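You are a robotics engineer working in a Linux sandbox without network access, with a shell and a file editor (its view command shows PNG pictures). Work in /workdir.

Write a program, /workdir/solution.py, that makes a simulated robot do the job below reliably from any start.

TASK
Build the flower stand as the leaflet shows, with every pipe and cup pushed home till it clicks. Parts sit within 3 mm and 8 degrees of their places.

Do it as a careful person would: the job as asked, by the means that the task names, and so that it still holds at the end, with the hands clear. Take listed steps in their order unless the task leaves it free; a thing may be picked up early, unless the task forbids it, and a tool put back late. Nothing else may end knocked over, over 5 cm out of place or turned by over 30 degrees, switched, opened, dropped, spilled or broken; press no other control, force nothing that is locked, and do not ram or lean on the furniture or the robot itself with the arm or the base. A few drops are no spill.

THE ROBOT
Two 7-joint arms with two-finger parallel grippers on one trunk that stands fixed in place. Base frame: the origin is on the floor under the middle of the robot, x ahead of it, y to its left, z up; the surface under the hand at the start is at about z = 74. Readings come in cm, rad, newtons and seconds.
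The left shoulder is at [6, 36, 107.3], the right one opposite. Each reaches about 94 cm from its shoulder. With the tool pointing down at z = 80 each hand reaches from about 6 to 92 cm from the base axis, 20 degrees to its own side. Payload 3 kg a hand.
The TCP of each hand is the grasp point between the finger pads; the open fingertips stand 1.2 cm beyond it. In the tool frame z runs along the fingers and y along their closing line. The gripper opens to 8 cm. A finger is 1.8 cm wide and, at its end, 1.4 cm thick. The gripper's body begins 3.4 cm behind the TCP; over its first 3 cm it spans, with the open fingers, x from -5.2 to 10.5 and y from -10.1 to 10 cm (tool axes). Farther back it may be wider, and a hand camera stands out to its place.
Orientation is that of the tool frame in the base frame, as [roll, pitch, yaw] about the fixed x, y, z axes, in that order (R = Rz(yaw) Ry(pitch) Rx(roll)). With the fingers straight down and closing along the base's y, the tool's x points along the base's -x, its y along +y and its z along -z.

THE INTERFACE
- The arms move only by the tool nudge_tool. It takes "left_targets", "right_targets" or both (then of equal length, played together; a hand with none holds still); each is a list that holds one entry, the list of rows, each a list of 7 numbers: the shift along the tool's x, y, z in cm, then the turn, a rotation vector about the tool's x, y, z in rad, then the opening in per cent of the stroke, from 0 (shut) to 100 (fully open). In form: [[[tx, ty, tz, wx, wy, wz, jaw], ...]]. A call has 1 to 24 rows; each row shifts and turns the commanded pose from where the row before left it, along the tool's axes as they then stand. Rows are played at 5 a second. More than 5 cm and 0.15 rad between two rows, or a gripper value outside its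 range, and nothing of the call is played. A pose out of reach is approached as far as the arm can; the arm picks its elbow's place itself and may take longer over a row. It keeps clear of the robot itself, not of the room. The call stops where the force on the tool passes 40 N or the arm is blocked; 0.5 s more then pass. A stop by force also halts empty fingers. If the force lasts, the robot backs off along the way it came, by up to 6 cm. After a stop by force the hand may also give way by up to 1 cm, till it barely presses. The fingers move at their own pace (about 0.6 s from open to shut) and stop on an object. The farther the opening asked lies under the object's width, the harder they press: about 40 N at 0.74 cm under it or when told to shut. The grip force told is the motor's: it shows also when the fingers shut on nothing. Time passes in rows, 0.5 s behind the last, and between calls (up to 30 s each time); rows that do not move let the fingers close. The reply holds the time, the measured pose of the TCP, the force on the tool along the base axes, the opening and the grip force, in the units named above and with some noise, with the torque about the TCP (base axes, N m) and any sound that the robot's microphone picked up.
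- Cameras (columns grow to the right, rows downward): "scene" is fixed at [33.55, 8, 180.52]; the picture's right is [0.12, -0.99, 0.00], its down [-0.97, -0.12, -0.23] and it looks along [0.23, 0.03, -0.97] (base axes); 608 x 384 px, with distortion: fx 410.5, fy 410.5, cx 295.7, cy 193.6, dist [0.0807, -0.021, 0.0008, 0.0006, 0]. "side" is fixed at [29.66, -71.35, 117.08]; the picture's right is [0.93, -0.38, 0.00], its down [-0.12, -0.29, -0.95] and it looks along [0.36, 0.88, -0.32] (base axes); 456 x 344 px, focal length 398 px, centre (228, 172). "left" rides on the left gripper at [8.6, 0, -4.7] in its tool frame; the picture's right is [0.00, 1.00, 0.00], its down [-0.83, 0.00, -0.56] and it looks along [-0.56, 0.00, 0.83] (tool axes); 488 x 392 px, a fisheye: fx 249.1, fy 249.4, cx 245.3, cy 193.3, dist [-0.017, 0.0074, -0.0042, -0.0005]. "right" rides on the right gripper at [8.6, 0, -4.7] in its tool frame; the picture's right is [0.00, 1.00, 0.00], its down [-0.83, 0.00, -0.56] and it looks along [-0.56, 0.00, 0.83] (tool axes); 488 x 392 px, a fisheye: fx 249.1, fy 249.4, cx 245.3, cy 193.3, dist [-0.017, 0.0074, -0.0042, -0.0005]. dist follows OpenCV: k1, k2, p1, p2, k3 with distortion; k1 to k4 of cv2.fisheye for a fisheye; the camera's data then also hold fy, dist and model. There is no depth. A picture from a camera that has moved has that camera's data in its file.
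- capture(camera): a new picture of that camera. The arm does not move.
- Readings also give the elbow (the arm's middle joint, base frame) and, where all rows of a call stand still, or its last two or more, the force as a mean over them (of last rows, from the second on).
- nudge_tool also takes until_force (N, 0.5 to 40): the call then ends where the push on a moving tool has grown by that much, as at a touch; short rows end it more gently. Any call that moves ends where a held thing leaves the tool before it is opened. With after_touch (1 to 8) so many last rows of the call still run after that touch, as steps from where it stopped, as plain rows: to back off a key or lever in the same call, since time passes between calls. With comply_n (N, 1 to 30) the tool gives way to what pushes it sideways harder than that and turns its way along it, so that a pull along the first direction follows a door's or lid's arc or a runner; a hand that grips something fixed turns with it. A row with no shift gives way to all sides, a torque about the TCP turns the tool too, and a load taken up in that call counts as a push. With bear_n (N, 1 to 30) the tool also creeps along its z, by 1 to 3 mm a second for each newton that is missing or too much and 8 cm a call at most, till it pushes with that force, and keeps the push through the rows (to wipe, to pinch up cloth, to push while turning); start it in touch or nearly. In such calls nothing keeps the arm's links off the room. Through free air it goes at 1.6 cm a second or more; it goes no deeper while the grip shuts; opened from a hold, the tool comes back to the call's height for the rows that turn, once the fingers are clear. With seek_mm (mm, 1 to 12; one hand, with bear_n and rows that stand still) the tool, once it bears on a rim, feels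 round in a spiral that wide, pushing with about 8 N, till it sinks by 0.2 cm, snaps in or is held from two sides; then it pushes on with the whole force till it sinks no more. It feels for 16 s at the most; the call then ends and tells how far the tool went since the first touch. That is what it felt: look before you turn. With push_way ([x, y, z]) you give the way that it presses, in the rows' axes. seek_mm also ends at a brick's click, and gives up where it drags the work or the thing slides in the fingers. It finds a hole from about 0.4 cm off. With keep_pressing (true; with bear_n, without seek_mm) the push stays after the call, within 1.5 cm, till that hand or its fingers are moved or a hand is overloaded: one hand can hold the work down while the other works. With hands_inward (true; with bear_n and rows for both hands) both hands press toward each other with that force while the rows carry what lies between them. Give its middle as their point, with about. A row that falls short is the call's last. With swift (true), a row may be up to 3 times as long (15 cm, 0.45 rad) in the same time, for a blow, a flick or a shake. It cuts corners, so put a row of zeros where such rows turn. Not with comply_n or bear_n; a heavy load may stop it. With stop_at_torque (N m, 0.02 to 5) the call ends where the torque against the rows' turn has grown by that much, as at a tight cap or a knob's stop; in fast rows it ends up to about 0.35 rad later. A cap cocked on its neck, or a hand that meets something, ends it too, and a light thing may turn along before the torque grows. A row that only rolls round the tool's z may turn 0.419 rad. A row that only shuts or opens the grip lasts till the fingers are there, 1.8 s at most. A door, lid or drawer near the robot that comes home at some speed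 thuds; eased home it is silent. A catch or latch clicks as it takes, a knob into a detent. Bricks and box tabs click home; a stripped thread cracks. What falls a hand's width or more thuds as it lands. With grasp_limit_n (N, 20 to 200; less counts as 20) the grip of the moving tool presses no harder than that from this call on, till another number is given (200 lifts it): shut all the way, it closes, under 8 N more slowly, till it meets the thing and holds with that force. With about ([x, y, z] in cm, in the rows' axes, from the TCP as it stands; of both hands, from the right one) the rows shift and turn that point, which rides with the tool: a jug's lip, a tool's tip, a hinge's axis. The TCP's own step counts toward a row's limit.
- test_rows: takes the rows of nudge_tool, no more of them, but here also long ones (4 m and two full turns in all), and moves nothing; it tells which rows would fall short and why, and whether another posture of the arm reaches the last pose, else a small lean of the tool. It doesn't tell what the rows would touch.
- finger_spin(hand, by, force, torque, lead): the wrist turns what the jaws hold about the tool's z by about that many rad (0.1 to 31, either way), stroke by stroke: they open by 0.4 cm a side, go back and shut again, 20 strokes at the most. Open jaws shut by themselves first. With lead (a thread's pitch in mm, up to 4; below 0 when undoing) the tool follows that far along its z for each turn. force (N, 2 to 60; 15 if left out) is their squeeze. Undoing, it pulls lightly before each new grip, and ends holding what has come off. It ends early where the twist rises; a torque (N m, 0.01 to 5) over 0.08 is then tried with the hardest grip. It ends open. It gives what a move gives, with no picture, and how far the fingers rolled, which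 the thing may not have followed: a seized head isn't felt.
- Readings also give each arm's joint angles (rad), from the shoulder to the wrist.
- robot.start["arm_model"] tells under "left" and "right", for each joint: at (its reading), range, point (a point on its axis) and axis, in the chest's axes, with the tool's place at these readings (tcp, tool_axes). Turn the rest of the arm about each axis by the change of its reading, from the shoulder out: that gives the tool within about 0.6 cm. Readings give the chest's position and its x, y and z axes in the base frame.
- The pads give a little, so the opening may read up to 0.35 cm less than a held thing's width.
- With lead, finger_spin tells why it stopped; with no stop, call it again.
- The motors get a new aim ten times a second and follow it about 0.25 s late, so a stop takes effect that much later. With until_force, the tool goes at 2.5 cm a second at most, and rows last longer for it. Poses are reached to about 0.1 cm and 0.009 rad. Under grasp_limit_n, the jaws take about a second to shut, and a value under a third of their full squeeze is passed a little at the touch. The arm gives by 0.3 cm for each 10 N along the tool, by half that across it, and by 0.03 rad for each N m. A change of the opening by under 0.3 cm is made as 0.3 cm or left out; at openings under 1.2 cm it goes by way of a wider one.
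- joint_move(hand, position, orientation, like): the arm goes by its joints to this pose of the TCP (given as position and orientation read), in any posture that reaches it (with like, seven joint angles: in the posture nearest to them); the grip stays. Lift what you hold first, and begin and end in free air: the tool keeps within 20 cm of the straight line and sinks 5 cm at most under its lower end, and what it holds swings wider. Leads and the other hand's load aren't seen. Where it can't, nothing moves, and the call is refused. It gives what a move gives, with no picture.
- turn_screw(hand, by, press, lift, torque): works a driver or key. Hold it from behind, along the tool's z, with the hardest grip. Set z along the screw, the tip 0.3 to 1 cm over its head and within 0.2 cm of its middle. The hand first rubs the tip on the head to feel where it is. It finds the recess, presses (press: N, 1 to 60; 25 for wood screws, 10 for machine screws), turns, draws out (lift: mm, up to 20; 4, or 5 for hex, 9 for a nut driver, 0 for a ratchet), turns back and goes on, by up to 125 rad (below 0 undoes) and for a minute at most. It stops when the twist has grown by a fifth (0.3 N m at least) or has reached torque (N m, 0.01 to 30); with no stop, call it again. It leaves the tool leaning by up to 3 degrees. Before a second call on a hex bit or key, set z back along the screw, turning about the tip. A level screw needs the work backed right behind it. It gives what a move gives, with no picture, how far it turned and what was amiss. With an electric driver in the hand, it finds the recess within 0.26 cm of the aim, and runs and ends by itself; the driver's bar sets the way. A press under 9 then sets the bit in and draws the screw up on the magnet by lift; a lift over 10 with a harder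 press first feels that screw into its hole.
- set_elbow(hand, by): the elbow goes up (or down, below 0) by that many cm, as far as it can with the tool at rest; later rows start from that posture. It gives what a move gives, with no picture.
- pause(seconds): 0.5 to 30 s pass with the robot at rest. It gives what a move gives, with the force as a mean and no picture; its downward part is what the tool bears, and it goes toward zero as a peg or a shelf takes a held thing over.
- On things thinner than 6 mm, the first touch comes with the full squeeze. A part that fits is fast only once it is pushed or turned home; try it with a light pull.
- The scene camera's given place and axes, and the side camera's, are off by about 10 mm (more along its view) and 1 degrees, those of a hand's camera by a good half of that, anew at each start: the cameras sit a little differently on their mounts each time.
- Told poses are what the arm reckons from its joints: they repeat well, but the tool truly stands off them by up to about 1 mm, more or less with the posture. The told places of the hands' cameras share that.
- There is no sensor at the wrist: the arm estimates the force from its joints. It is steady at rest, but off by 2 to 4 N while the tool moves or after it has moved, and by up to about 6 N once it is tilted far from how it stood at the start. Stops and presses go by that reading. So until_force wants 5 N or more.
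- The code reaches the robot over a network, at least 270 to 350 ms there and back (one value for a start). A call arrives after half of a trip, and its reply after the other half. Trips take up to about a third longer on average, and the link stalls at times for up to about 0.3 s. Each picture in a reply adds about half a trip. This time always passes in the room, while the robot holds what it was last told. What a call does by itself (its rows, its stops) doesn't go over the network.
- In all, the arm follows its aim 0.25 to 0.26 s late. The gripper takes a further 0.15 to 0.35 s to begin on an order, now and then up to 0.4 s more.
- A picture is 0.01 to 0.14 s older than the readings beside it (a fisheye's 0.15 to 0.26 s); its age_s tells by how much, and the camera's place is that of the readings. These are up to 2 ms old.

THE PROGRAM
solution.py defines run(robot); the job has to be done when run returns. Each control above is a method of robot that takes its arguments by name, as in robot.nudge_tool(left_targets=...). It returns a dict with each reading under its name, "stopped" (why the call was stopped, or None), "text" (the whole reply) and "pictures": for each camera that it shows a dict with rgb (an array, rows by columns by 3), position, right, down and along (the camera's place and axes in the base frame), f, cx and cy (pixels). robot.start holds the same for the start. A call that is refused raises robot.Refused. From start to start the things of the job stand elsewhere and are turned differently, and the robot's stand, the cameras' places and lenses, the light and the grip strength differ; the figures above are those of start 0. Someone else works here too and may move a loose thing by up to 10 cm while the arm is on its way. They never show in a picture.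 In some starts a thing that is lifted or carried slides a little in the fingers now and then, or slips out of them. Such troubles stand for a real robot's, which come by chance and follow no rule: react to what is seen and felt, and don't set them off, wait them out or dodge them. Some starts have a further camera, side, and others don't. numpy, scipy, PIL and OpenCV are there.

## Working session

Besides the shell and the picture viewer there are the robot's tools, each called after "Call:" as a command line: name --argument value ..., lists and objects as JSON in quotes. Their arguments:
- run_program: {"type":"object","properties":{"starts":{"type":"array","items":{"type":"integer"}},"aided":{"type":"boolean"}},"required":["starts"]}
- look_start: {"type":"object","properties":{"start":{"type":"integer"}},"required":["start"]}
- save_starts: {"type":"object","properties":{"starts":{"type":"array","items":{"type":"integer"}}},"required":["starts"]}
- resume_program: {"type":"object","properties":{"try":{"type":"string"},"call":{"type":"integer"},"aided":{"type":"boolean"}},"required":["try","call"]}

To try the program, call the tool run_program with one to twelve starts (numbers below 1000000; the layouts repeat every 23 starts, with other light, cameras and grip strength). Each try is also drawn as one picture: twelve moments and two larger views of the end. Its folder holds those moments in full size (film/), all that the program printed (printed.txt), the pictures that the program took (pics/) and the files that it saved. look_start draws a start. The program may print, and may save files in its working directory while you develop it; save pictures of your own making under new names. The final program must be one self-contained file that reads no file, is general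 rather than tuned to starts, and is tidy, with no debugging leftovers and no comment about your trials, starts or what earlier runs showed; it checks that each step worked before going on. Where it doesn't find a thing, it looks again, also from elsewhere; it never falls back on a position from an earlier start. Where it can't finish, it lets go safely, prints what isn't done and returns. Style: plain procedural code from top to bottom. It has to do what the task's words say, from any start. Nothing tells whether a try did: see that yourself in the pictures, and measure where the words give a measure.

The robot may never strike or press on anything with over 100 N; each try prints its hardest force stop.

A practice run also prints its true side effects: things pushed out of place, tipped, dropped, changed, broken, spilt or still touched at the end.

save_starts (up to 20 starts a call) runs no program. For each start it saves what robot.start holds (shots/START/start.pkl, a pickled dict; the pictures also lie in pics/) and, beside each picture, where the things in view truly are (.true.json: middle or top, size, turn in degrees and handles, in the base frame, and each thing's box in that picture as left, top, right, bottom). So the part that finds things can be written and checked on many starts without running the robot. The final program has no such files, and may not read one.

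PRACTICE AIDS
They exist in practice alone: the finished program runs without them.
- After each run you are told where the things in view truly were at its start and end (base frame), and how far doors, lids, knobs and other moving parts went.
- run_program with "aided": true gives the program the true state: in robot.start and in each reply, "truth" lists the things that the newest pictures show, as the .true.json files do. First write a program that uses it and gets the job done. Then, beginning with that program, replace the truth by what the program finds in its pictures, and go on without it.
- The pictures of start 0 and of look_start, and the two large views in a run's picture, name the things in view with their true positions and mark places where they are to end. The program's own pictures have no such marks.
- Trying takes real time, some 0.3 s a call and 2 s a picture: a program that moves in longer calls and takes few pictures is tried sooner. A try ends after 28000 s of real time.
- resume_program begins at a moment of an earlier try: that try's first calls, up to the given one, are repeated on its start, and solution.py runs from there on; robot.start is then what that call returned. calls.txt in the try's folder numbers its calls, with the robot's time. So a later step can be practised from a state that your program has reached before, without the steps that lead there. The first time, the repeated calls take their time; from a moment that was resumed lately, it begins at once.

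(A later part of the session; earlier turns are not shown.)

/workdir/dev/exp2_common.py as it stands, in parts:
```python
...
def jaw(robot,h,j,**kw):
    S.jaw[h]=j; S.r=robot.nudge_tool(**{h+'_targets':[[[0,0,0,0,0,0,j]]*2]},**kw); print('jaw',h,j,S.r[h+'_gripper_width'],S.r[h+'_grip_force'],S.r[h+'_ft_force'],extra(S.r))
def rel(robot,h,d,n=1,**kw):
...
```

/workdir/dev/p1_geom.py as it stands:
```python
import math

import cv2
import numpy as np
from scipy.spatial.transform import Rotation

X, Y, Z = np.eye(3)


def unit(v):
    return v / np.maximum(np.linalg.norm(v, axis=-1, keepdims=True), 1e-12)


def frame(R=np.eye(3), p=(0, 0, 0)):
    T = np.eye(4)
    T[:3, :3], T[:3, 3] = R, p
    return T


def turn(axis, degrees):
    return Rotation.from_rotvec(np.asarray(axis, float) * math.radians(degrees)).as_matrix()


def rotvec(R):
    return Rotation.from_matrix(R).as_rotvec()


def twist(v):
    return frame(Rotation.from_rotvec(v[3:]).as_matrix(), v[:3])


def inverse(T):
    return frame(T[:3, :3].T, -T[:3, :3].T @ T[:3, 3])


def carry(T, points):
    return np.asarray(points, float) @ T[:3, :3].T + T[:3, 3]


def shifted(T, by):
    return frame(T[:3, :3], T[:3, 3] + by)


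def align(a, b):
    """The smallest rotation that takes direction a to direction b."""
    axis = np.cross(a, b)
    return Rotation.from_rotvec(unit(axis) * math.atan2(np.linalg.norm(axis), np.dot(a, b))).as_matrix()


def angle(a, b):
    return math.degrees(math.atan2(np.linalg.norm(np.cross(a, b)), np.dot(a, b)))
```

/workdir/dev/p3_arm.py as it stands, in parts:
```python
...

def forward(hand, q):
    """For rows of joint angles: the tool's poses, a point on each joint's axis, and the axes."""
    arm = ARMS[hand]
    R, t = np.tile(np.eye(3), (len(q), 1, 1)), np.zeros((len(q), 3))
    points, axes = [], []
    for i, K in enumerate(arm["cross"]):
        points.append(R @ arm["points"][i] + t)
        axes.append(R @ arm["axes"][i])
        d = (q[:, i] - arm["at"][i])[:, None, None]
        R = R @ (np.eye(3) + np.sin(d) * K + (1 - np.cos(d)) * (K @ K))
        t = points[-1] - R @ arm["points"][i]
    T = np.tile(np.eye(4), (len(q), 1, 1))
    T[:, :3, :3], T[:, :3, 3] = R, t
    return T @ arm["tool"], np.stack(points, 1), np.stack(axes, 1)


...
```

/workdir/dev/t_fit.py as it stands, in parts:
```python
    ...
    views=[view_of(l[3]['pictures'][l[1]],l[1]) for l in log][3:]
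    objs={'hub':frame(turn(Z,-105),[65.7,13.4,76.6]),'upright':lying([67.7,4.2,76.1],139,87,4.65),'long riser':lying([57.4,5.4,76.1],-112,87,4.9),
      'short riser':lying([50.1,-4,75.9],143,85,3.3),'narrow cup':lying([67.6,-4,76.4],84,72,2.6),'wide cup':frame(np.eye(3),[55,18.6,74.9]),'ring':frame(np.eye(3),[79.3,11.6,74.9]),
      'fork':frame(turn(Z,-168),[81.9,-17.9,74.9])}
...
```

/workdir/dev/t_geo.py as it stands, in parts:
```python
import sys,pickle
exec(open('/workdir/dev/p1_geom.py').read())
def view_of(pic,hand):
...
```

View /workdir/tmp/m.png

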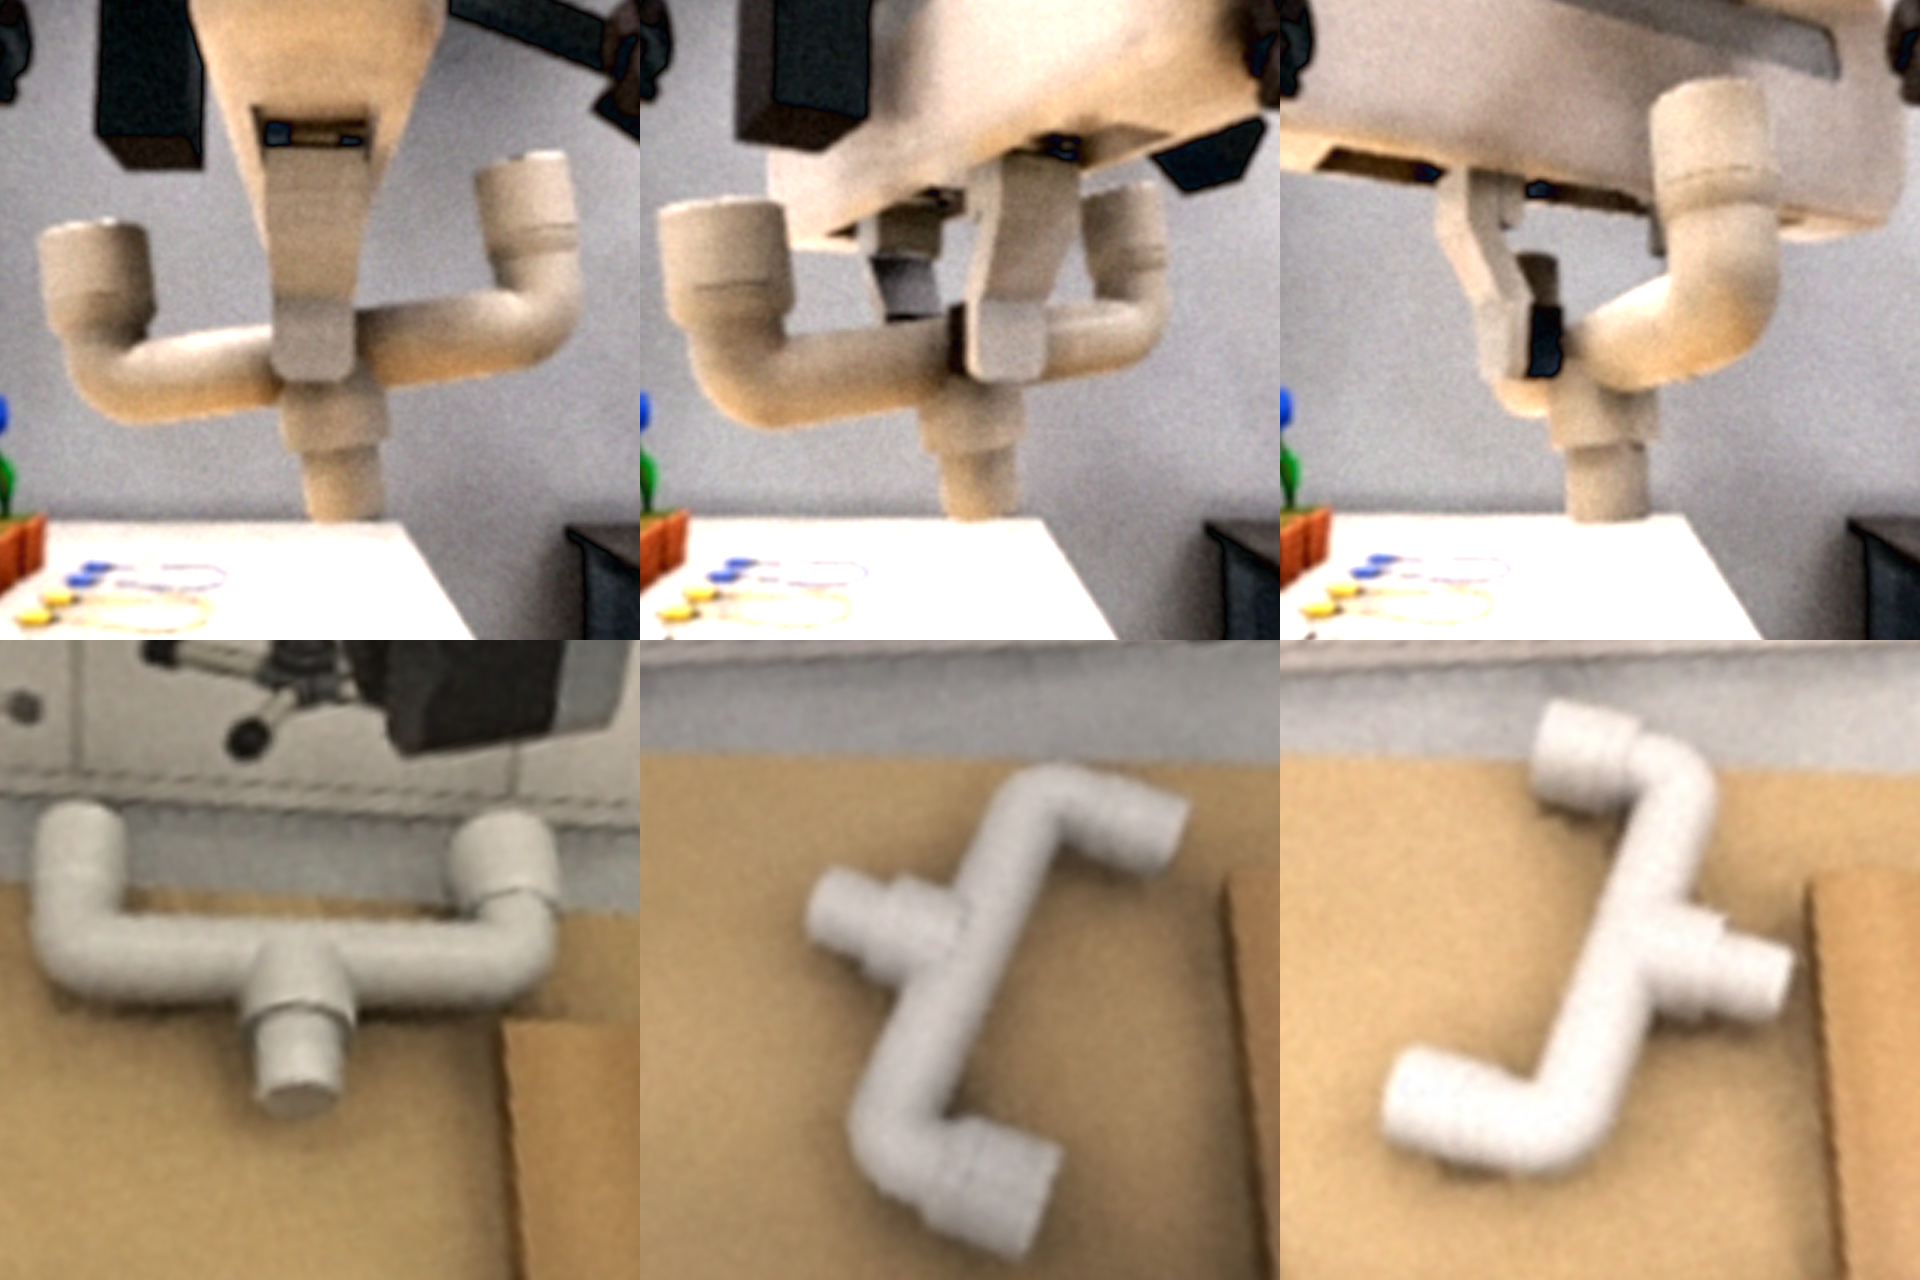

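```bash
cd /workdir/dev; cat > p2_shapes.py <<'E'


# ---------------------------------------------------------------- the things of the job (cm)

DEPTH = 1.8
VOXEL = 0.1


def lathe(profile, colour, origin=(0, 0, 0), axis=Z):
    """A solid of revolution; the profile lists (height, radius) along the outside and on into a bore."""
    return frame(align(Z, np.array(axis, float)), origin), np.array(profile, float), colour


def spigot(r):
    return [(0, 0), (0, r - 0.1), (0.15, r)]


def socket(end, r):
    return [(end - 2.2, r + 0.35), (end, r + 0.35), (end, r + 0.03), (end - DEPTH, r + 0.03), (end - DEPTH, 0)]


def pipe(length, r, colour):
    return [lathe(spigot(r) + [(length - 2.6, r)] + socket(length, r), colour)]


def cup(r, rim):
    return [lathe(spigot(r) + [(DEPTH, r), (DEPTH, r + 0.35), (2.3, r + 0.35), (3.8, rim), (5.2, rim), (5.2, rim - 0.25),
                               (3.9, rim - 0.25), (3.0, 0)], "green")]


def ball(r, colour, origin=(0, 0, 0)):
    a = np.linspace(0, math.pi, 13)
    return lathe(np.column_stack([-r * np.cos(a), r * np.sin(a)]), colour, origin)


def rod(a, b, r, colour):
    length = math.dist(a, b)
    return lathe([(0, 0), (0, r), (length, r), (length, 0)], colour, a, np.subtract(b, a))


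def fork_arm(side, r):
    bend = [(0, 0, 4), (4.6 * side, 0, 4), (5.25 * side, 0, 4.25), (5.5 * side, 0, 4.9)]
    return ([rod(a, b, 1.0, "white") for a, b in zip(bend, bend[1:])] + [ball(1.0, "white", p) for p in bend[1:]]
            + [lathe([(4.9, 0), (4.9, 1.0), (5.4, 1.0)] + socket(8.0, r), "white", (5.5 * side, 0, 0))])


def around(radius, step):
    n = max(8, round(2 * math.pi * radius / step))
    a = np.arange(n) * 2 * math.pi / n
    return np.column_stack([np.cos(a), np.sin(a), 0 * a])


def between(a, b, step):
    n = max(1, round(math.dist(a, b) / step))
    return a + (np.arange(n)[:, None] + 0.5) / n * np.subtract(b, a)


def table_of(*columns):
    n = max(len(c) for c in columns if np.ndim(c) == 2)
    return np.hstack([np.broadcast_to(c, (n, np.shape(c)[-1])) for c in columns])


def turned_shape(*pieces):
    """Flank and crease samples for outlines, a voxel solid for sight lines, and skin points for clearances."""
    flanks, creases, skin = [], [], []
    for T, profile, _ in pieces:
        R, steps = T[:3, :3], np.diff(profile, axis=0)
        normals = unit(steps[:, ::-1] * [-1, 1])
        for i, normal in enumerate(normals):
            if normal[1] > 0.2:
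                hr = between(profile[i], profile[i + 1], 0.25)
                flanks.append(table_of(carry(T, hr[:, :1] * Z), R[:, 2], hr[:, 1:], normal))
            if normal[1] > -0.2:
                skin += [carry(T, h * Z + r * around(r, 0.5)) for h, r in between(profile[i], profile[i + 1], 0.5)]
            h, r = profile[i]
            if i and steps[i - 1, 0] * steps[i, 1] < steps[i - 1, 1] * steps[i, 0]:
                out = around(r, 0.25)
                faces = [(n[0] * Z + n[1] * out) @ R.T for n in normals[i - 1:i + 1]]
                creases.append(table_of(carry(T, h * Z + r * out), np.cross(Z, out) @ R.T, *faces, [normal[1] < -0.9]))
    skin = np.vstack(skin)
    low = skin.min(0) - 3 * VOXEL
    cells = np.moveaxis(np.indices(np.ceil((skin.max(0) - low) / VOXEL).astype(int) + 3), 0, -1) * VOXEL + low
    solid, core = np.zeros(cells.shape[:3], bool), {}
    for T, profile, colour in pieces:
        section = np.zeros((800, 400), np.uint8)
        cv2.fillPoly(section, [np.int32(np.round(profile[:, ::-1] * 50 + [0, 150]))], 1)
        depth = cv2.distanceTransform(section, cv2.DIST_L2, 5) / 50
        local = carry(inverse(T), cells)
        depth = depth[np.clip(np.int32(local[..., 2] * 50 + 150.5), 0, 799),
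                      np.minimum(np.int32(np.hypot(local[..., 0], local[..., 1]) * 50 + 0.5), 399)]
        solid |= depth > 0.1
        core.setdefault(colour, []).append(cells[depth > min(0.5, 0.8 * depth.max())])
    return dict(flanks=np.vstack(flanks), creases=np.vstack(creases), skin=skin, solid=solid, low=low,
                core={colour: np.vstack(points) for colour, points in core.items()})


def slab_shape(size, holes=()):
    half, creases = np.array(size) / 2, []
    for i, j, k in ((0, 1, 2), (1, 2, 0), (2, 0, 1)):
        for a in (-np.eye(3)[j], np.eye(3)[j]):
            for b in (-np.eye(3)[k], np.eye(3)[k]):
                along = np.eye(3)[i]
                creases.append(table_of(between((a + b - along) * half, (a + b + along) * half, 0.7), along, a, b, [0]))
    for x, y, r in holes:
        out = around(r, 0.25)
        creases.append(table_of([x, y, half[2]] + r * out, np.cross(Z, out), Z, -out, [1]))
    return dict(flanks=np.zeros((0, 9)), creases=np.vstack(creases), half=half, core={})


SHAPES = {
    "board": slab_shape((35, 76, 0.9)),
    "block": slab_shape((25.6, 19.6, 1.6), HOLES),
    "rest": slab_shape((24.6, 3.0, 1.5)),
    "hub": turned_shape(ball(1.7, "grey"), lathe([(1.0, 0), (1.0, 1.35)] + socket(3.9, 1.0), "grey"),
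                        *[lathe([(1.0, 0), (1.0, 1.35)] + socket(3.6, 1.0), "grey", axis=turn(Z, a) @ X) for a in (0, 90, 180, 270)]),
    "leg": turned_shape(lathe(spigot(1.0) + [(9.3, 1.0), (9.3, 0)], "white"),
                        lathe([(9.0, 0), (9.0, 1.4), (9.3, 1.7), (11.5, 1.7), (11.8, 1.4), (11.8, 0)], "dark")),
    "upright": turned_shape(*pipe(9.3, 1.0, "grey")),
    "ring": turned_shape(lathe([(0, 2), (0, 2.9), (2, 2.9), (2, 1.5), (0, 1.5), (0, 2)], "dark")),
    "fork": turned_shape(lathe(spigot(1.0) + [(DEPTH, 1.0), (DEPTH, 1.3), (3.6, 1.3), (4.4, 0.9), (4.4, 0)], "white"),
                         *fork_arm(1, 1.0), *fork_arm(-1, 0.8)),
    "long riser": turned_shape(*pipe(9.8, 1.0, "white")),
    "short riser": turned_shape(*pipe(6.6, 0.8, "white")),
    "wide cup": turned_shape(*cup(1.0, 2.6)),
    "narrow cup": turned_shape(*cup(0.8, 2.0)),
}
E
cat > p4_see.py <<'E'


# ---------------------------------------------------------------- pictures, and fitting shapes to their edges

NOMINAL_MOUNT = frame(np.column_stack([Y, (-0.828, 0, -0.561), (-0.561, 0, 0.828)]), (8.6, 0, -4.72))
MOUNTS = {hand: NOMINAL_MOUNT.copy() for hand in HANDS}
POSES = {}
HELD = {}


def shape_of(name):
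    return SHAPES[name.rstrip(" 1234")]


def pose_in(view, name):
    """POSES holds a thing's pose in the base frame, or in the tool frame while a hand holds it."""
    return view["tools"][HELD[name]] @ POSES[name] if name in HELD else POSES[name]


def camera_of(view):
    return view["tools"][view["hand"]] @ MOUNTS[view["hand"]]


def project(view, points):
    local, lens = carry(inverse(camera_of(view)), points), view["lens"]
    r = np.hypot(local[..., 0], local[..., 1]) + 1e-9
    t = np.minimum(np.arctan2(r, local[..., 2]), 1.5)
    k, tt = lens["dist"], t * t
    s = t * (1 + tt * (k[0] + tt * (k[1] + tt * (k[2] + tt * k[3])))) / r
    return np.stack([lens["cx"] + lens["f"] * s * local[..., 0], lens["cy"] + lens["fy"] * s * local[..., 1]], -1).astype(np.float32)


def sample(image, pixels, how=cv2.INTER_LINEAR):
    return cv2.remap(image, np.atleast_2d(pixels[..., 0]), np.atleast_2d(pixels[..., 1]), how).reshape(pixels.shape[:-1] + image.shape[2:])


def free_range(view):
    """For each pixel, how far the camera sees before a gripper or the rim of the lens is in the way."""
    rows, columns = np.indices(view["image"].shape[:2])
    inside = (np.hypot(columns - view["lens"]["cx"], rows - view["lens"]["cy"]) < 236) & (rows > 3) & (rows < rows.max() - 3)
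    free, eye = np.where(inside, 1e3, 0).astype(np.float32), camera_of(view)[:3, 3]
    for hand in HANDS:
        for corners in gripper_blocks(view["widths"][hand]):
            corners = carry(view["tools"][hand], corners)
            if angle(corners.mean(0) - eye, camera_of(view)[:3, 2]) < 80:
                patch = cv2.fillConvexPoly(np.zeros(free.shape, np.uint8), cv2.convexHull(np.int32(project(view, corners))), 1)
                free[patch > 0] = np.minimum(free[patch > 0], np.linalg.norm(corners - eye, axis=1).min())
    return cv2.erode(free, np.ones((7, 7)))


def outline(shape, eye):
    """Points and outward normals of the edges that a shape shows to an eye, in the shape's own frame."""
    centre, axis, r, rise, spread = np.split(shape["flanks"], [3, 6, 7, 8], axis=1)
    height = ((eye - centre) * axis).sum(1, keepdims=True)
    aside = eye - centre - height * axis
    cos = (spread * r - rise * height) / (spread * np.linalg.norm(aside, axis=1, keepdims=True) + 1e-9)
    seen, points, normals = np.abs(cos[:, 0]) < 1, [], []
    for sign in (1, -1):
        out = cos * unit(aside) + sign * np.sqrt(np.maximum(1 - cos ** 2, 0)) * np.cross(axis, unit(aside))
        points.append((centre + r * out)[seen])
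        normals.append((rise * axis + spread * out)[seen])
    spot, along, face, other, always = np.split(shape["creases"], [3, 6, 9, 12], axis=1)
    shown = [((eye - spot) * n).sum(1) > 0 for n in (face, other)]
    seen = np.where(always[:, 0] > 0, shown[0], shown[0] != shown[1])
    across = unit(np.cross(along, eye - spot))
    across *= np.where((across * np.where(always > 0, other, face + other)).sum(1, keepdims=True) < 0, -1, 1)
    return np.vstack(points + [spot[seen]]), np.vstack(normals + [across[seen]])


def hidden(shape, points, eye):
    if "half" in shape:
        ends = (np.array([-1, 1])[:, None, None] * (shape["half"] - 0.15) - points) / (eye - points + 1e-9)
        return np.maximum(ends.min(0).max(1), 0) < ends.max(0).min(1)
    ray, middle = unit(eye - points), shape["low"] + VOXEL / 2 * np.array(shape["solid"].shape)
    radius, nearest = np.linalg.norm(middle - shape["low"]), ((middle - points) * ray).sum(1)
    hit = np.linalg.norm(points + np.maximum(nearest, 0)[:, None] * ray - middle, axis=1) < radius
    steps = np.maximum(nearest[hit, None] - radius, 0) + np.arange(0, 2 * radius, 0.15)
    cells = np.int32((points[hit, None] + steps[..., None] * ray[hit, None] - shape["low"]) / VOXEL + 0.5)
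    hit[hit] = shape["solid"].ravel()[np.ravel_multi_index(np.moveaxis(cells, -1, 0), shape["solid"].shape, mode="clip")].any(1)
    return hit


def visible_edges(view, name):
    eye, T = camera_of(view)[:3, 3], pose_in(view, name)
    points, normals = outline(shape_of(name), carry(inverse(T), eye))
    if not name.startswith("fingers"):
        placed = carry(T, points)
        seen = sample(view["free"], project(view, placed), cv2.INTER_NEAREST) > np.linalg.norm(placed - eye, axis=1)
        for other in POSES:
            if seen.any() and not other.startswith("fingers"):
                back = inverse(pose_in(view, other))
                seen[seen] = ~hidden(shape_of(other), carry(back, placed[seen]), carry(back, eye))
        points, normals = points[seen], normals[seen]
    return points, normals


def find_edges(view, points, normals, reach):
    """How many pixels out along its normal each edge lies in the picture, how clear it is, and a pixel's size there."""
    pixel = np.linalg.norm(points - camera_of(view)[:3, 3], axis=1) / view["lens"]["f"]
    offsets = np.arange(-reach - 1.5, reach + 1.6, 0.5)
    start = project(view, points)
    way = project(view, points + normals * pixel[:, None]) - start
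    profile = sample(view["image"], np.float32(start[:, None] + offsets[:, None] * way[:, None]), cv2.INTER_CUBIC)
    slope = np.linalg.norm(profile[:, 4:] - profile[:, :-4], axis=2) / view["grain"]
    before, here, after, offsets = slope[:, :-2], slope[:, 1:-1], slope[:, 2:], offsets[3:-3]
    worth = np.sqrt(here) * (here >= before) * (here >= after) * np.exp(-0.7 * (offsets / reach) ** 2)
    best = np.arange(len(points)), worth.argmax(1)
    shift = 0.25 * (before - after)[best] / np.minimum((before - 2 * here + after)[best], -1e-6)
    clear = (worth[best] > 0) * here[best] ** 2 / (here[best] ** 2 + 9)
    return offsets[best[1]] + np.clip(shift, -0.25, 0.25), clear, pixel


def fit(bodies, views, reaches, calibrate=False):
    """Moves rigid bodies, each given as (names, spread of shift in cm and turn in degrees), onto the pictures' edges.

    Returns for each body the share of its visible outline that the pictures bear out, and that outline's length."""
    spreads = [spread for _, spread in bodies] + [[1, 1, 1, 1.5, 1.5, 1.5] if calibrate else [1e-4] * 6] * len(HANDS)
    prior = (np.array(spreads) * ([1] * 3 + [math.pi / 180] * 3)).ravel() ** -2.0
    moved, edges = np.zeros(len(prior)), {}
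    for n, reach in enumerate(reaches):
        information, pull, support = np.diag(prior), -prior * moved, np.zeros((len(bodies), 2))
        pivots = [carry(POSES[names[0]], shape_of(names[0])["creases"][:, :3].mean(0)) for names, _ in bodies]
        for v, view in enumerate(views):
            camera = camera_of(view)
            for b, (names, _) in enumerate(bodies):
                if n % 4 == 0:
                    edges.update({(v, name): visible_edges(view, name) for name in names})
                local = np.vstack([carry(POSES[name], edges[v, name][0]) for name in names])
                across = np.vstack([edges[v, name][1] @ POSES[name][:3, :3].T for name in names])
                if len(local) == 0:
                    continue
                parent = view["tools"][HELD[names[0]]] if names[0] in HELD else np.eye(4)
                points, normals = carry(parent, local), across @ parent[:3, :3].T
                miss, clear, pixel = find_edges(view, points, normals, reach)
                weight = clear / (1 + (miss / (0.35 * reach)) ** 2) / (1.5 * pixel) ** 2
                J = np.hstack([across, np.cross(local - pivots[b], across), -normals @ camera[:3, :3],
                               -np.cross(points - camera[:3, 3], normals) @ camera[:3, :3]])
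                slots = np.r_[6 * b + np.arange(6), 6 * (len(bodies) + HANDS.index(view["hand"])) + np.arange(6)]
                information[np.ix_(slots, slots)] += J.T @ (J * weight[:, None])
                pull[slots] += J.T @ (weight * miss * pixel)
                support[b] += (clear * np.exp(-0.5 * (miss / np.maximum(1, 0.07 / pixel)) ** 2)).sum(), len(miss)
        step = np.linalg.solve(information, pull)
        moved += step
        step = step.reshape(-1, 6)
        for (names, _), pivot, change in zip(bodies, pivots, step):
            for name in names:
                POSES[name] = frame(p=pivot) @ twist(change) @ frame(p=-pivot) @ POSES[name]
        for hand, change in zip(HANDS, step[len(bodies):]):
            MOUNTS[hand] = MOUNTS[hand] @ twist(change)
    return [(good / max(count, 1), count) for good, count in support]


def make_view(hand, picture, readings):
    image = cv2.GaussianBlur(picture["rgb"].astype(np.float32), (0, 0), 0.6)
    grain = np.median(np.linalg.norm(image[40:250, 82:412] - image[40:250, 80:410], axis=2))
    view = dict(hand=hand, lens=picture, image=image, grain=max(grain, 2.0),
                tools={h: tool_pose(readings, h) for h in HANDS}, widths={h: readings[h + "_gripper_width"] for h in HANDS})
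    view["free"] = free_range(view)
    return view
E
python3 - <<'E'
s=open('/workdir/dev/p1_geom.py').read()
s=s.replace('X, Y, Z = np.eye(3)\n','X, Y, Z = np.eye(3)\nHANDS = ("left", "right")\n').replace('from scipy.spatial.transform','from scipy.spatial import cKDTree\nfrom scipy.spatial.transform')
open('/workdir/dev/p1_geom.py','w').write(s)
s=open('/workdir/dev/p3_arm.py').read()
s=s.replace('''def forward(hand, q):''','''def tool_pose(readings, hand):
    return frame(Rotation.from_euler("xyz", readings[hand + "_orientation"]).as_matrix(), readings[hand + "_position"])


def corners(*sections):
    """The corners of a block whose sections are given as (z, x from, x to, y from, y to)."""
    return np.array([(x, y, s[0]) for s in sections for x in s[1:3] for y in s[3:5]], float)


def gripper_blocks(width):
    """The gripper as convex blocks in the tool frame."""
    finger = [corners((1.22, -0.88, 0.88, 0, 1.42), (-0.5, -0.9, 0.9, 0, 1.65)),
              corners((-0.5, -0.9, 0.9, 0.3, 1.65), (-2.0, -1.05, 1.05, 0.6, 2.62), (-3.4, -1.05, 1.05, 0, 2.62))]
    body = [corners((-3.4, -1.75, 1.75, y, y + 3.4), (-10, -2.7, 2.7, y, y + 3.4)) for y in np.arange(-10.2, 10, 3.4)]
    return [(block + Y * width / 2) * [1, side, 1] for side in (1, -1) for block in finger] + body


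def forward(hand, q):''')
open('/workdir/dev/p3_arm.py','w').write(s)
E
cat > lib.py <<'E'
import sys,pickle,json,glob,time
HOLES=[]
for f in sorted(glob.glob('/workdir/dev/p[0-9]_*.py')): exec(compile(open(f).read(),f,'exec'))
np.set_printoptions(precision=2,suppress=True,linewidth=170)
def load(run):
    L=pickle.load(open('/workdir/runs/%s/log.pkl'%run,'rb'))
    return [make_view(l[1],l[3]['pictures'][l[1]],l[2]) for l in L],L
def virtual(view,target,up,size,px):
    c=camera_of(view)[:3,3]; a=unit(target-c); r=unit(np.cross(a,up)); d=np.cross(a,r)
    g=(np.arange(px)-(px-1)/2)*size/px
    im=sample(view['lens']['rgb'].astype(np.float32),project(view,target+g[None,:,None]*r+g[:,None,None]*d),cv2.INTER_CUBIC)
    def to(Q):
        Q=np.asarray(Q)-c; Q=Q/(Q@a)[:,None]*np.linalg.norm(target-c)
        return np.stack([Q@r,Q@d],-1)*px/size+(px-1)/2
    return np.clip(im,0,255).astype(np.uint8),to
def tile(out,fn,cols):
    while len(out)%cols: out.append(out[0]*0)
    cv2.imwrite(fn,np.vstack([np.hstack(out[i:i+cols]) for i in range(0,len(out),cols)])[...,::-1])
def closeup(v,nm,size,px=400,gain=1.3):
    P,N=visible_edges(v,nm); T=pose_in(v,nm); c=carry(T,shape_of(nm)['creases'][:,:3]); P=carry(T,P)
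    im,to=virtual(v,(c.max(0)+c.min(0))/2,camera_of(v)[:3,1],size,px); im=cv2.convertScaleAbs(im,alpha=gain)
    for u in to(P): cv2.circle(im,tuple(np.round(u*8).astype(int)),8,(255,0,0),-1,cv2.LINE_AA,3)
    return im
def overlay(v,scale=1.5,names=None):
    im=cv2.resize(v['lens']['rgb'],None,fx=scale,fy=scale,interpolation=cv2.INTER_CUBIC)
    m=cv2.resize((v['free']<100).astype(np.uint8),im.shape[1::-1]); im[cv2.Canny(m*255,50,100)>0]=(0,0,255)
    for nm in names or POSES:
        P,N=visible_edges(v,nm)
        if len(P):
            for u in project(v,carry(pose_in(v,nm),P)): cv2.circle(im,tuple(np.round(((u+.5)*scale-.5)*8).astype(int)),5,(255,0,0),-1,cv2.LINE_AA,3)
    return im
def lying(c,az,tilt,half):
    R=turn(Z,az)@turn(Y,tilt); return frame(R,np.array(c)-R@Z*half)
def mounts():
    return ' '.join('%s %s %s'%(h[0],MOUNTS[h][:3,3]-NOMINAL_MOUNT[:3,3],np.degrees(rotvec(NOMINAL_MOUNT[:3,:3].T@MOUNTS[h][:3,:3]))) for h in HANDS)
def truth(s):
    T={}
    for f in sorted(glob.glob(f'/workdir/shots/{s%23}/pics/*.true.json')):
        for t in json.load(open(f))['things']: T[(t['name'],tuple(t['centre']))]=t
    return list(T.values())
E
cat > t_shape.py <<'E'
t0=__import__('time').time()
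exec(open('/workdir/dev/lib.py').read()); print(time.time()-t0)
views,L=load('004_start0'); views=views[3:]
POSES.update({'hub':frame(turn(Z,-105),[65.7,13.4,76.6]),'upright':lying([67.7,4.2,76.1],139,87,4.65),'long riser':lying([57.4,5.4,76.1],-112,87,4.9),
      'short riser':lying([50.1,-4,75.9],143,85,3.3),'narrow cup':lying([67.6,-4,76.4],84,72,2.6),'wide cup':frame(np.eye(3),[55,18.6,74.9]),'ring':frame(np.eye(3),[79.3,11.6,74.9]),
      'fork':frame(turn(Z,12),[81.9,-17.9,74.9]),'board':frame(p=[66,10,74.45]),'block':frame(p=[66,-17,75.7]),'rest':frame(p=[63.3,33.2,75.65])})
for i in range(4): POSES['leg %d'%(i+1)]=lying([54+6.2*i,36.6,76.6],90,90,5.9)
t0=time.time()
B=[([n],[1,1,1,10,10,10]) for n in POSES if n not in('block','rest')]
print(np.array(fit(B,views,[10,10,8,6,5,4,3,3,2,2,2],True)).T,time.time()-t0); print(mounts())
for n,T in POSES.items(): print(n,T[:3,3],T[:3,2])
pickle.dump((POSES,MOUNTS),open('/workdir/tmp/fit0.pkl','wb'))
tile([closeup(views[i],n,s) for n,i,s in [('leg 2',1,14),('hub',5,10),('upright',6,11),('narrow cup',8,7),('fork',11,15),('fork',10,15),('wide cup',17,8),('ring',5,8),('block',10,34),('rest',1,30),('short riser',16,9),('long riser',12,12)]],'/workdir/tmp/m.png',4)
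E
python3 t_shape.py
```

```text
3.1982834339141846
[[   0.72    0.47    0.46    0.41    0.72    0.76    0.84    0.62    0.82    0.83    0.87    0.84    0.87]
 [3604.   1788.   1855.    631.   1706.   2241.   1621.   1872.   2144.   1312.   1224.   1251.   1390.  ]] 4.32939600944519
l [ 0.24 -0.21 -0.66] [ 0.26 -0.66  0.18] r [-1.12  0.12  0.75] [ 0.28 -0.57  0.02]
hub [65.68 13.4  76.57] [-0.    0.01  1.  ]
upright [71.72  1.94 75.83] [-0.84  0.54  0.02]
long riser [60.06  9.63 75.67] [-0.5  -0.86  0.06]
short riser [53.06 -5.92 75.81] [-0.74  0.68  0.06]
narrow cup [67.29 -6.54 75.6 ] [0.1  0.95 0.3 ]
wide cup [54.99 18.62 74.84] [-0.  0.  1.]
ring [79.28 11.56 74.83] [0.03 0.02 1.  ]
fork [ 81.63 -18.09  74.85] [0.03 0.03 1.  ]
board [66.01  9.99 74.35] [0. 0. 1.]
block [ 66.  -17.   75.7] [0. 0. 1.]
rest [63.3  33.2  75.65] [0. 0. 1.]
leg 1 [53.99 30.75 76.51] [ 0.    1.   -0.01]
leg 2 [60.22 30.74 76.5 ] [ 0.    1.   -0.01]
leg 3 [66.38 30.73 76.53] [ 0.01  1.   -0.01]
leg 4 [72.61 30.72 76.53] [ 0.01  1.   -0.01]
```

View /workdir/tmp/m.png

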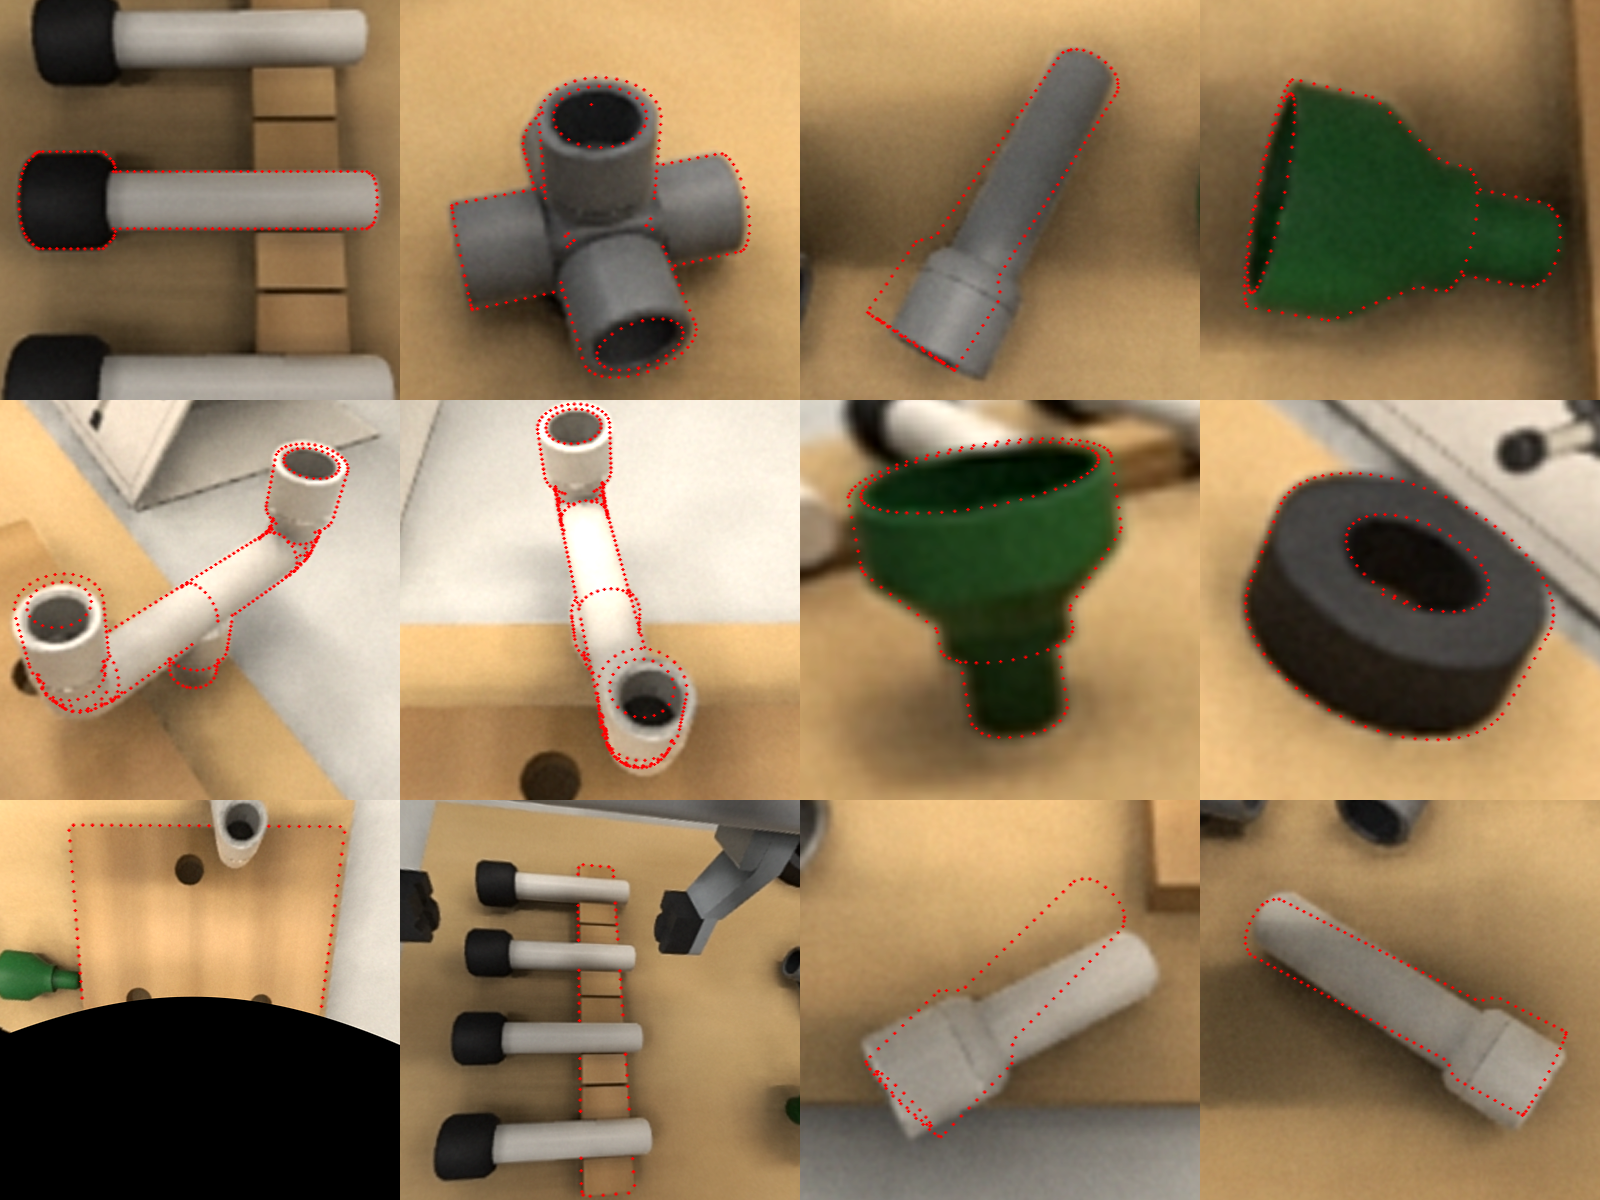

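```bash
cd /workdir/dev; python3 - <<'E'
s=open('p2_shapes.py').read()
s=s.replace('''    length = math.dist(a, b)
    return lathe([(0, 0), (0, r), (length, r), (length, 0)], colour, a, np.subtract(b, a))''','''    return lathe([(0, r), (math.dist(a, b), r)], colour, a, np.subtract(b, a))''')
s=s.replace('''    bend = [(0, 0, 4), (4.6 * side, 0, 4), (5.25 * side, 0, 4.25), (5.5 * side, 0, 4.9)]
    return ([rod(a, b, 1.0, "white") for a, b in zip(bend, bend[1:])] + [ball(1.0, "white", p) for p in bend[1:]]
            + [lathe([(4.9, 0), (4.9, 1.0), (5.4, 1.0)] + socket(8.0, r), "white", (5.5 * side, 0, 0))])''','''    bend = [(0, 0, 4)] + [(side * (4.3 + 1.2 * math.sin(a)), 0, 5.2 - 1.2 * math.cos(a)) for a in np.linspace(0, math.pi / 2, 6)]
    return ([rod(a, b, 1.0, "white") for a, b in zip(bend, bend[1:])]
            + [lathe([(5.2, 1.0), (5.4, 1.0)] + socket(8.0, r), "white", (5.5 * side, 0, 0))])''')
s=s.replace('''        cv2.fillPoly(section, [np.int32(np.round(profile[:, ::-1] * 50 + [0, 150]))], 1)
        depth = cv2.distanceTransform(section, cv2.DIST_L2, 5) / 50''','''        closed = np.vstack([profile, profile[[-1, 0]] * [1, 0]])
        cv2.fillPoly(section, [np.int32(np.round(closed[:, ::-1] * 50 + [0, 150]))], 1)
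        depth = cv2.distanceTransform(section, cv2.DIST_L2, 5) / 50''')
s=s.replace('[(1.0, 0), (1.0, 1.35)] + socket','[(1.0, 1.35)] + socket').replace('(3.6, 1.3), (4.4, 0.9), (4.4, 0)]','(4.0, 1.3)]').replace('[(9.3, 1.0), (9.3, 0)]','[(9.3, 1.0)]')
s=s.replace('''def ball(r, colour, origin=(0, 0, 0)):''','def ball(r, colour):').replace('r * np.sin(a)]), colour, origin)','r * np.sin(a)]), colour)')
s=s.replace('''creases = [], [], []''','''creases = [], [], []''')
open('p2_shapes.py','w').write(s)
E
cat > t_shape.py <<'E'
exec(open('/workdir/dev/lib.py').read())
views,L=load('004_start0'); views=views[3:]
P0,M0=pickle.load(open('/workdir/tmp/fit0.pkl','rb')); POSES.update(P0); MOUNTS.update(M0)
S=[1,1,1,10,10,10]
for n,c,az,t,h in (('upright',[67.7,4.2,76.1],139,87,4.65),('long riser',[57.4,5.4,76.1],-112,87,4.9),('short riser',[50.1,-4,75.9],143,85,3.3),('fork',0,12,0,0)):
    best=(0,)
    for d in range(-24,25,8):
        POSES[n]=lying(c,az+d,t,h) if h else frame(turn(Z,az+d),[81.8,-17.9,74.9])
        s=fit([([n],S)],views,[8,6,4,3,2,2])[0][0]
        if s>best[0]: best=(s,POSES[n])
    POSES[n]=best[1]
B=[([n],S) for n in POSES if n not in('block','rest')]
print(np.array(fit(B,views,[4,3,3,2,2,2,2,2],True)).T); print(mounts())
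for n,T in POSES.items(): print(n,T[:3,3],T[:3,2],end='; ')
pickle.dump((POSES,MOUNTS),open('/workdir/tmp/fit0.pkl','wb'))
tile([closeup(views[i],n,s) for n,i,s in [('hub',4,10),('upright',7,11),('narrow cup',9,7),('wide cup',14,8),('fork',11,15),('fork',10,15),('short riser',16,9),('long riser',12,12)]],'/workdir/tmp/m.png',4)
for n in POSES:
    if n in('block','rest','board'): continue
    R={}
    for v in views:
        P,N=visible_edges(v,n); T=POSES[n]
        if len(P)==0 or np.linalg.norm(T[:3,3]-camera_of(v)[:3,3])>28: continue
        m,c,px=find_edges(v,carry(T,P),N@T[:3,:3].T,2.5)
        if n=='hub': r=np.round(np.hypot(P[:,0],P[:,1])*2)/2
        elif n=='fork': r=np.round(P[:,0]/5.5)
        else: r=np.round(np.hypot(P[:,0],P[:,1]),1)
        for k,mm,cc in zip(zip(np.round(P[:,2]/1.)*1.,r,np.round(N[:,2])),m*px,c):
            if cc>.5: R.setdefault(k,[]).append(mm)
    print('\n',n,' '.join('%g/%g/%d:%.2f'%(*k,np.median(R[k])) for k in sorted(R) if len(R[k])>20),end='')
E
python3 t_shape.py
```

```text
[[   0.73    0.74    0.77    0.77    0.72    0.75    0.84    0.73    0.83    0.83    0.87    0.84    0.87]
 [3473.   1823.   1797.    561.   1705.   2238.   1614.   1277.   2142.   1309.   1223.   1250.   1389.  ]]
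l [ 0.24 -0.18 -0.68] [ 0.25 -0.72  0.2 ] r [-1.14  0.11  0.74] [ 0.28 -0.56  0.01]
hub [65.68 13.4  76.6 ] [-0.    0.01  1.  ]; upright [71.84  2.13 75.8 ] [-0.9   0.44  0.06]; long riser [60.27  9.41 75.8 ] [-0.58 -0.81  0.06]; short riser [51.66 -6.86 75.63] [-0.49  0.87  0.1 ]; narrow cup [67.3  -6.54 75.61] [0.1  0.95 0.31]; wide cup [55.   18.61 74.86] [-0.  0.  1.]; ring [79.27 11.56 74.85] [0.03 0.02 1.  ]; fork [ 81.62 -18.02  74.85] [0. 0. 1.]; board [66.    9.99 74.37] [0. 0. 1.]; block [ 66.  -17.   75.7] [0. 0. 1.]; rest [63.3  33.2  75.65] [0. 0. 1.]; leg 1 [54.   30.75 76.52] [ 0.    1.   -0.01]; leg 2 [60.22 30.74 76.51] [ 0.    1.   -0.01]; leg 3 [66.39 30.73 76.55] [ 0.01  1.   -0.01]; leg 4 [72.61 30.71 76.55] [ 0.01  1.   -0.01]; 
 hub -1/2/-1:0.04 -1/2.5/-1:0.05 -1/3/-1:0.03 -1/3.5/-1:-0.02 -1/3.5/0:-0.04 -1/3.5/1:0.09 -1/4/0:-0.03 -0/2/0:0.02 -0/2.5/0:0.04 -0/3/0:0.03 -0/3.5/0:-0.00 0/4/0:-0.03 1/1.5/0:0.02 1/2/1:0.03 1/2.5/1:0.04 1/3/1:0.04 1/3.5/-1:-0.10 1/3.5/0:-0.03 1/3.5/1:0.00 1/4/0:-0.03 2/1.5/0:0.02 3/1.5/0:-0.01 4/1/-1:0.09 4/1/0:0.01 4/1/1:-0.02 4/1.5/0:0.01 4/1.5/1:-0.08
 upright 0/0.9/-1:-0.01 0/1/0:-0.02 1/1/0:-0.02 2/1/0:-0.02 3/1/0:-0.01 4/1/0:0.01 5/1/0:0.00 6/1/0:0.00 7/1.4/0:-0.01 8/1.4/0:-0.00 9/1/-1:-0.08 9/1/1:-0.05 9/1.4/0:-0.02 9/1.4/1:-0.01
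 long riser 0/0.9/-1:-0.06 0/1/0:-0.02 1/1/0:0.00 2/1/0:0.01 3/1/0:-0.00 4/1/0:0.00 5/1/0:0.00 6/1/0:0.00 7/1/0:0.00 8/1.3/-1:0.03 8/1.4/0:0.01 9/1.4/0:0.02 10/1/-1:0.07 10/1/1:-0.01 10/1.4/0:0.00 10/1.4/1:-0.01
 short riser 0/0.7/-1:-0.05 1/0.8/0:-0.02 2/0.8/0:-0.01 3/0.8/0:-0.00 5/1.2/0:0.02 6/1.2/0:0.02 7/0.8/-1:-0.07 7/1.2/1:-0.01
 narrow cup 0/0.7/-1:-0.00 0/0.8/0:-0.01 1/0.8/0:-0.01 2/1.2/-1:0.00 2/1.2/0:-0.01 4/2/0:-0.01 5/1.8/-1:-0.07 5/1.8/0:0.04 5/1.8/1:-0.00 5/2/0:-0.02 5/2/1:-0.02
 wide cup 0/0.9/-1:-0.05 0/1/0:-0.05 1/1/0:-0.00 2/1.4/-1:-0.04 4/2.6/-1:0.09 4/2.6/0:0.01 5/2.4/-1:-0.13 5/2.4/0:0.02 5/2.4/1:0.02 5/2.6/0:-0.01 5/2.6/1:-0.03
 ring 0/2.9/-1:-0.01 0/2.9/0:-0.05 2/1.5/-1:0.12 2/1.5/1:-0.05 2/2.9/0:-0.04 2/2.9/1:-0.00
 fork 2/0/0:0.06 4/-1/0:0.05 4/0/0:-0.00 4/1/0:0.03 5/-0/1:0.06 6/-1/0:0.01 6/1/0:-0.04 8/-1/0:0.01 8/1/-1:0.08 8/1/0:0.00 8/1/1:0.02
 leg 1 0/0.9/-1:0.01 0/1/0:-0.00 1/1/0:-0.01 2/1/0:-0.03 3/1/0:-0.03 4/1/0:-0.02 5/1/0:-0.01 6/1/0:-0.02 7/1/0:-0.02 8/1/0:0.01 9/1.7/0:-0.07 10/1.7/0:-0.04 11/1.7/0:-0.03 12/1.4/1:0.02
 leg 2 0/0.9/-1:0.01 0/1/0:-0.02 1/1/0:-0.02 2/1/0:-0.03 3/1/0:-0.03 4/1/0:-0.00 5/1/0:-0.01 6/1/0:-0.01 7/1/0:-0.00 8/1/0:-0.00 10/1.7/0:-0.01 11/1.7/0:-0.01 12/1.4/1:0.02
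 leg 3 0/0.9/-1:0.02 4/1/0:-0.00 5/1/0:-0.01 6/1/0:-0.01 7/1/0:-0.01 8/1/0:-0.02 9/1.7/0:-0.07 10/1.7/0:-0.00 11/1.7/0:-0.00 12/1.4/1:0.03
 leg 4 
```

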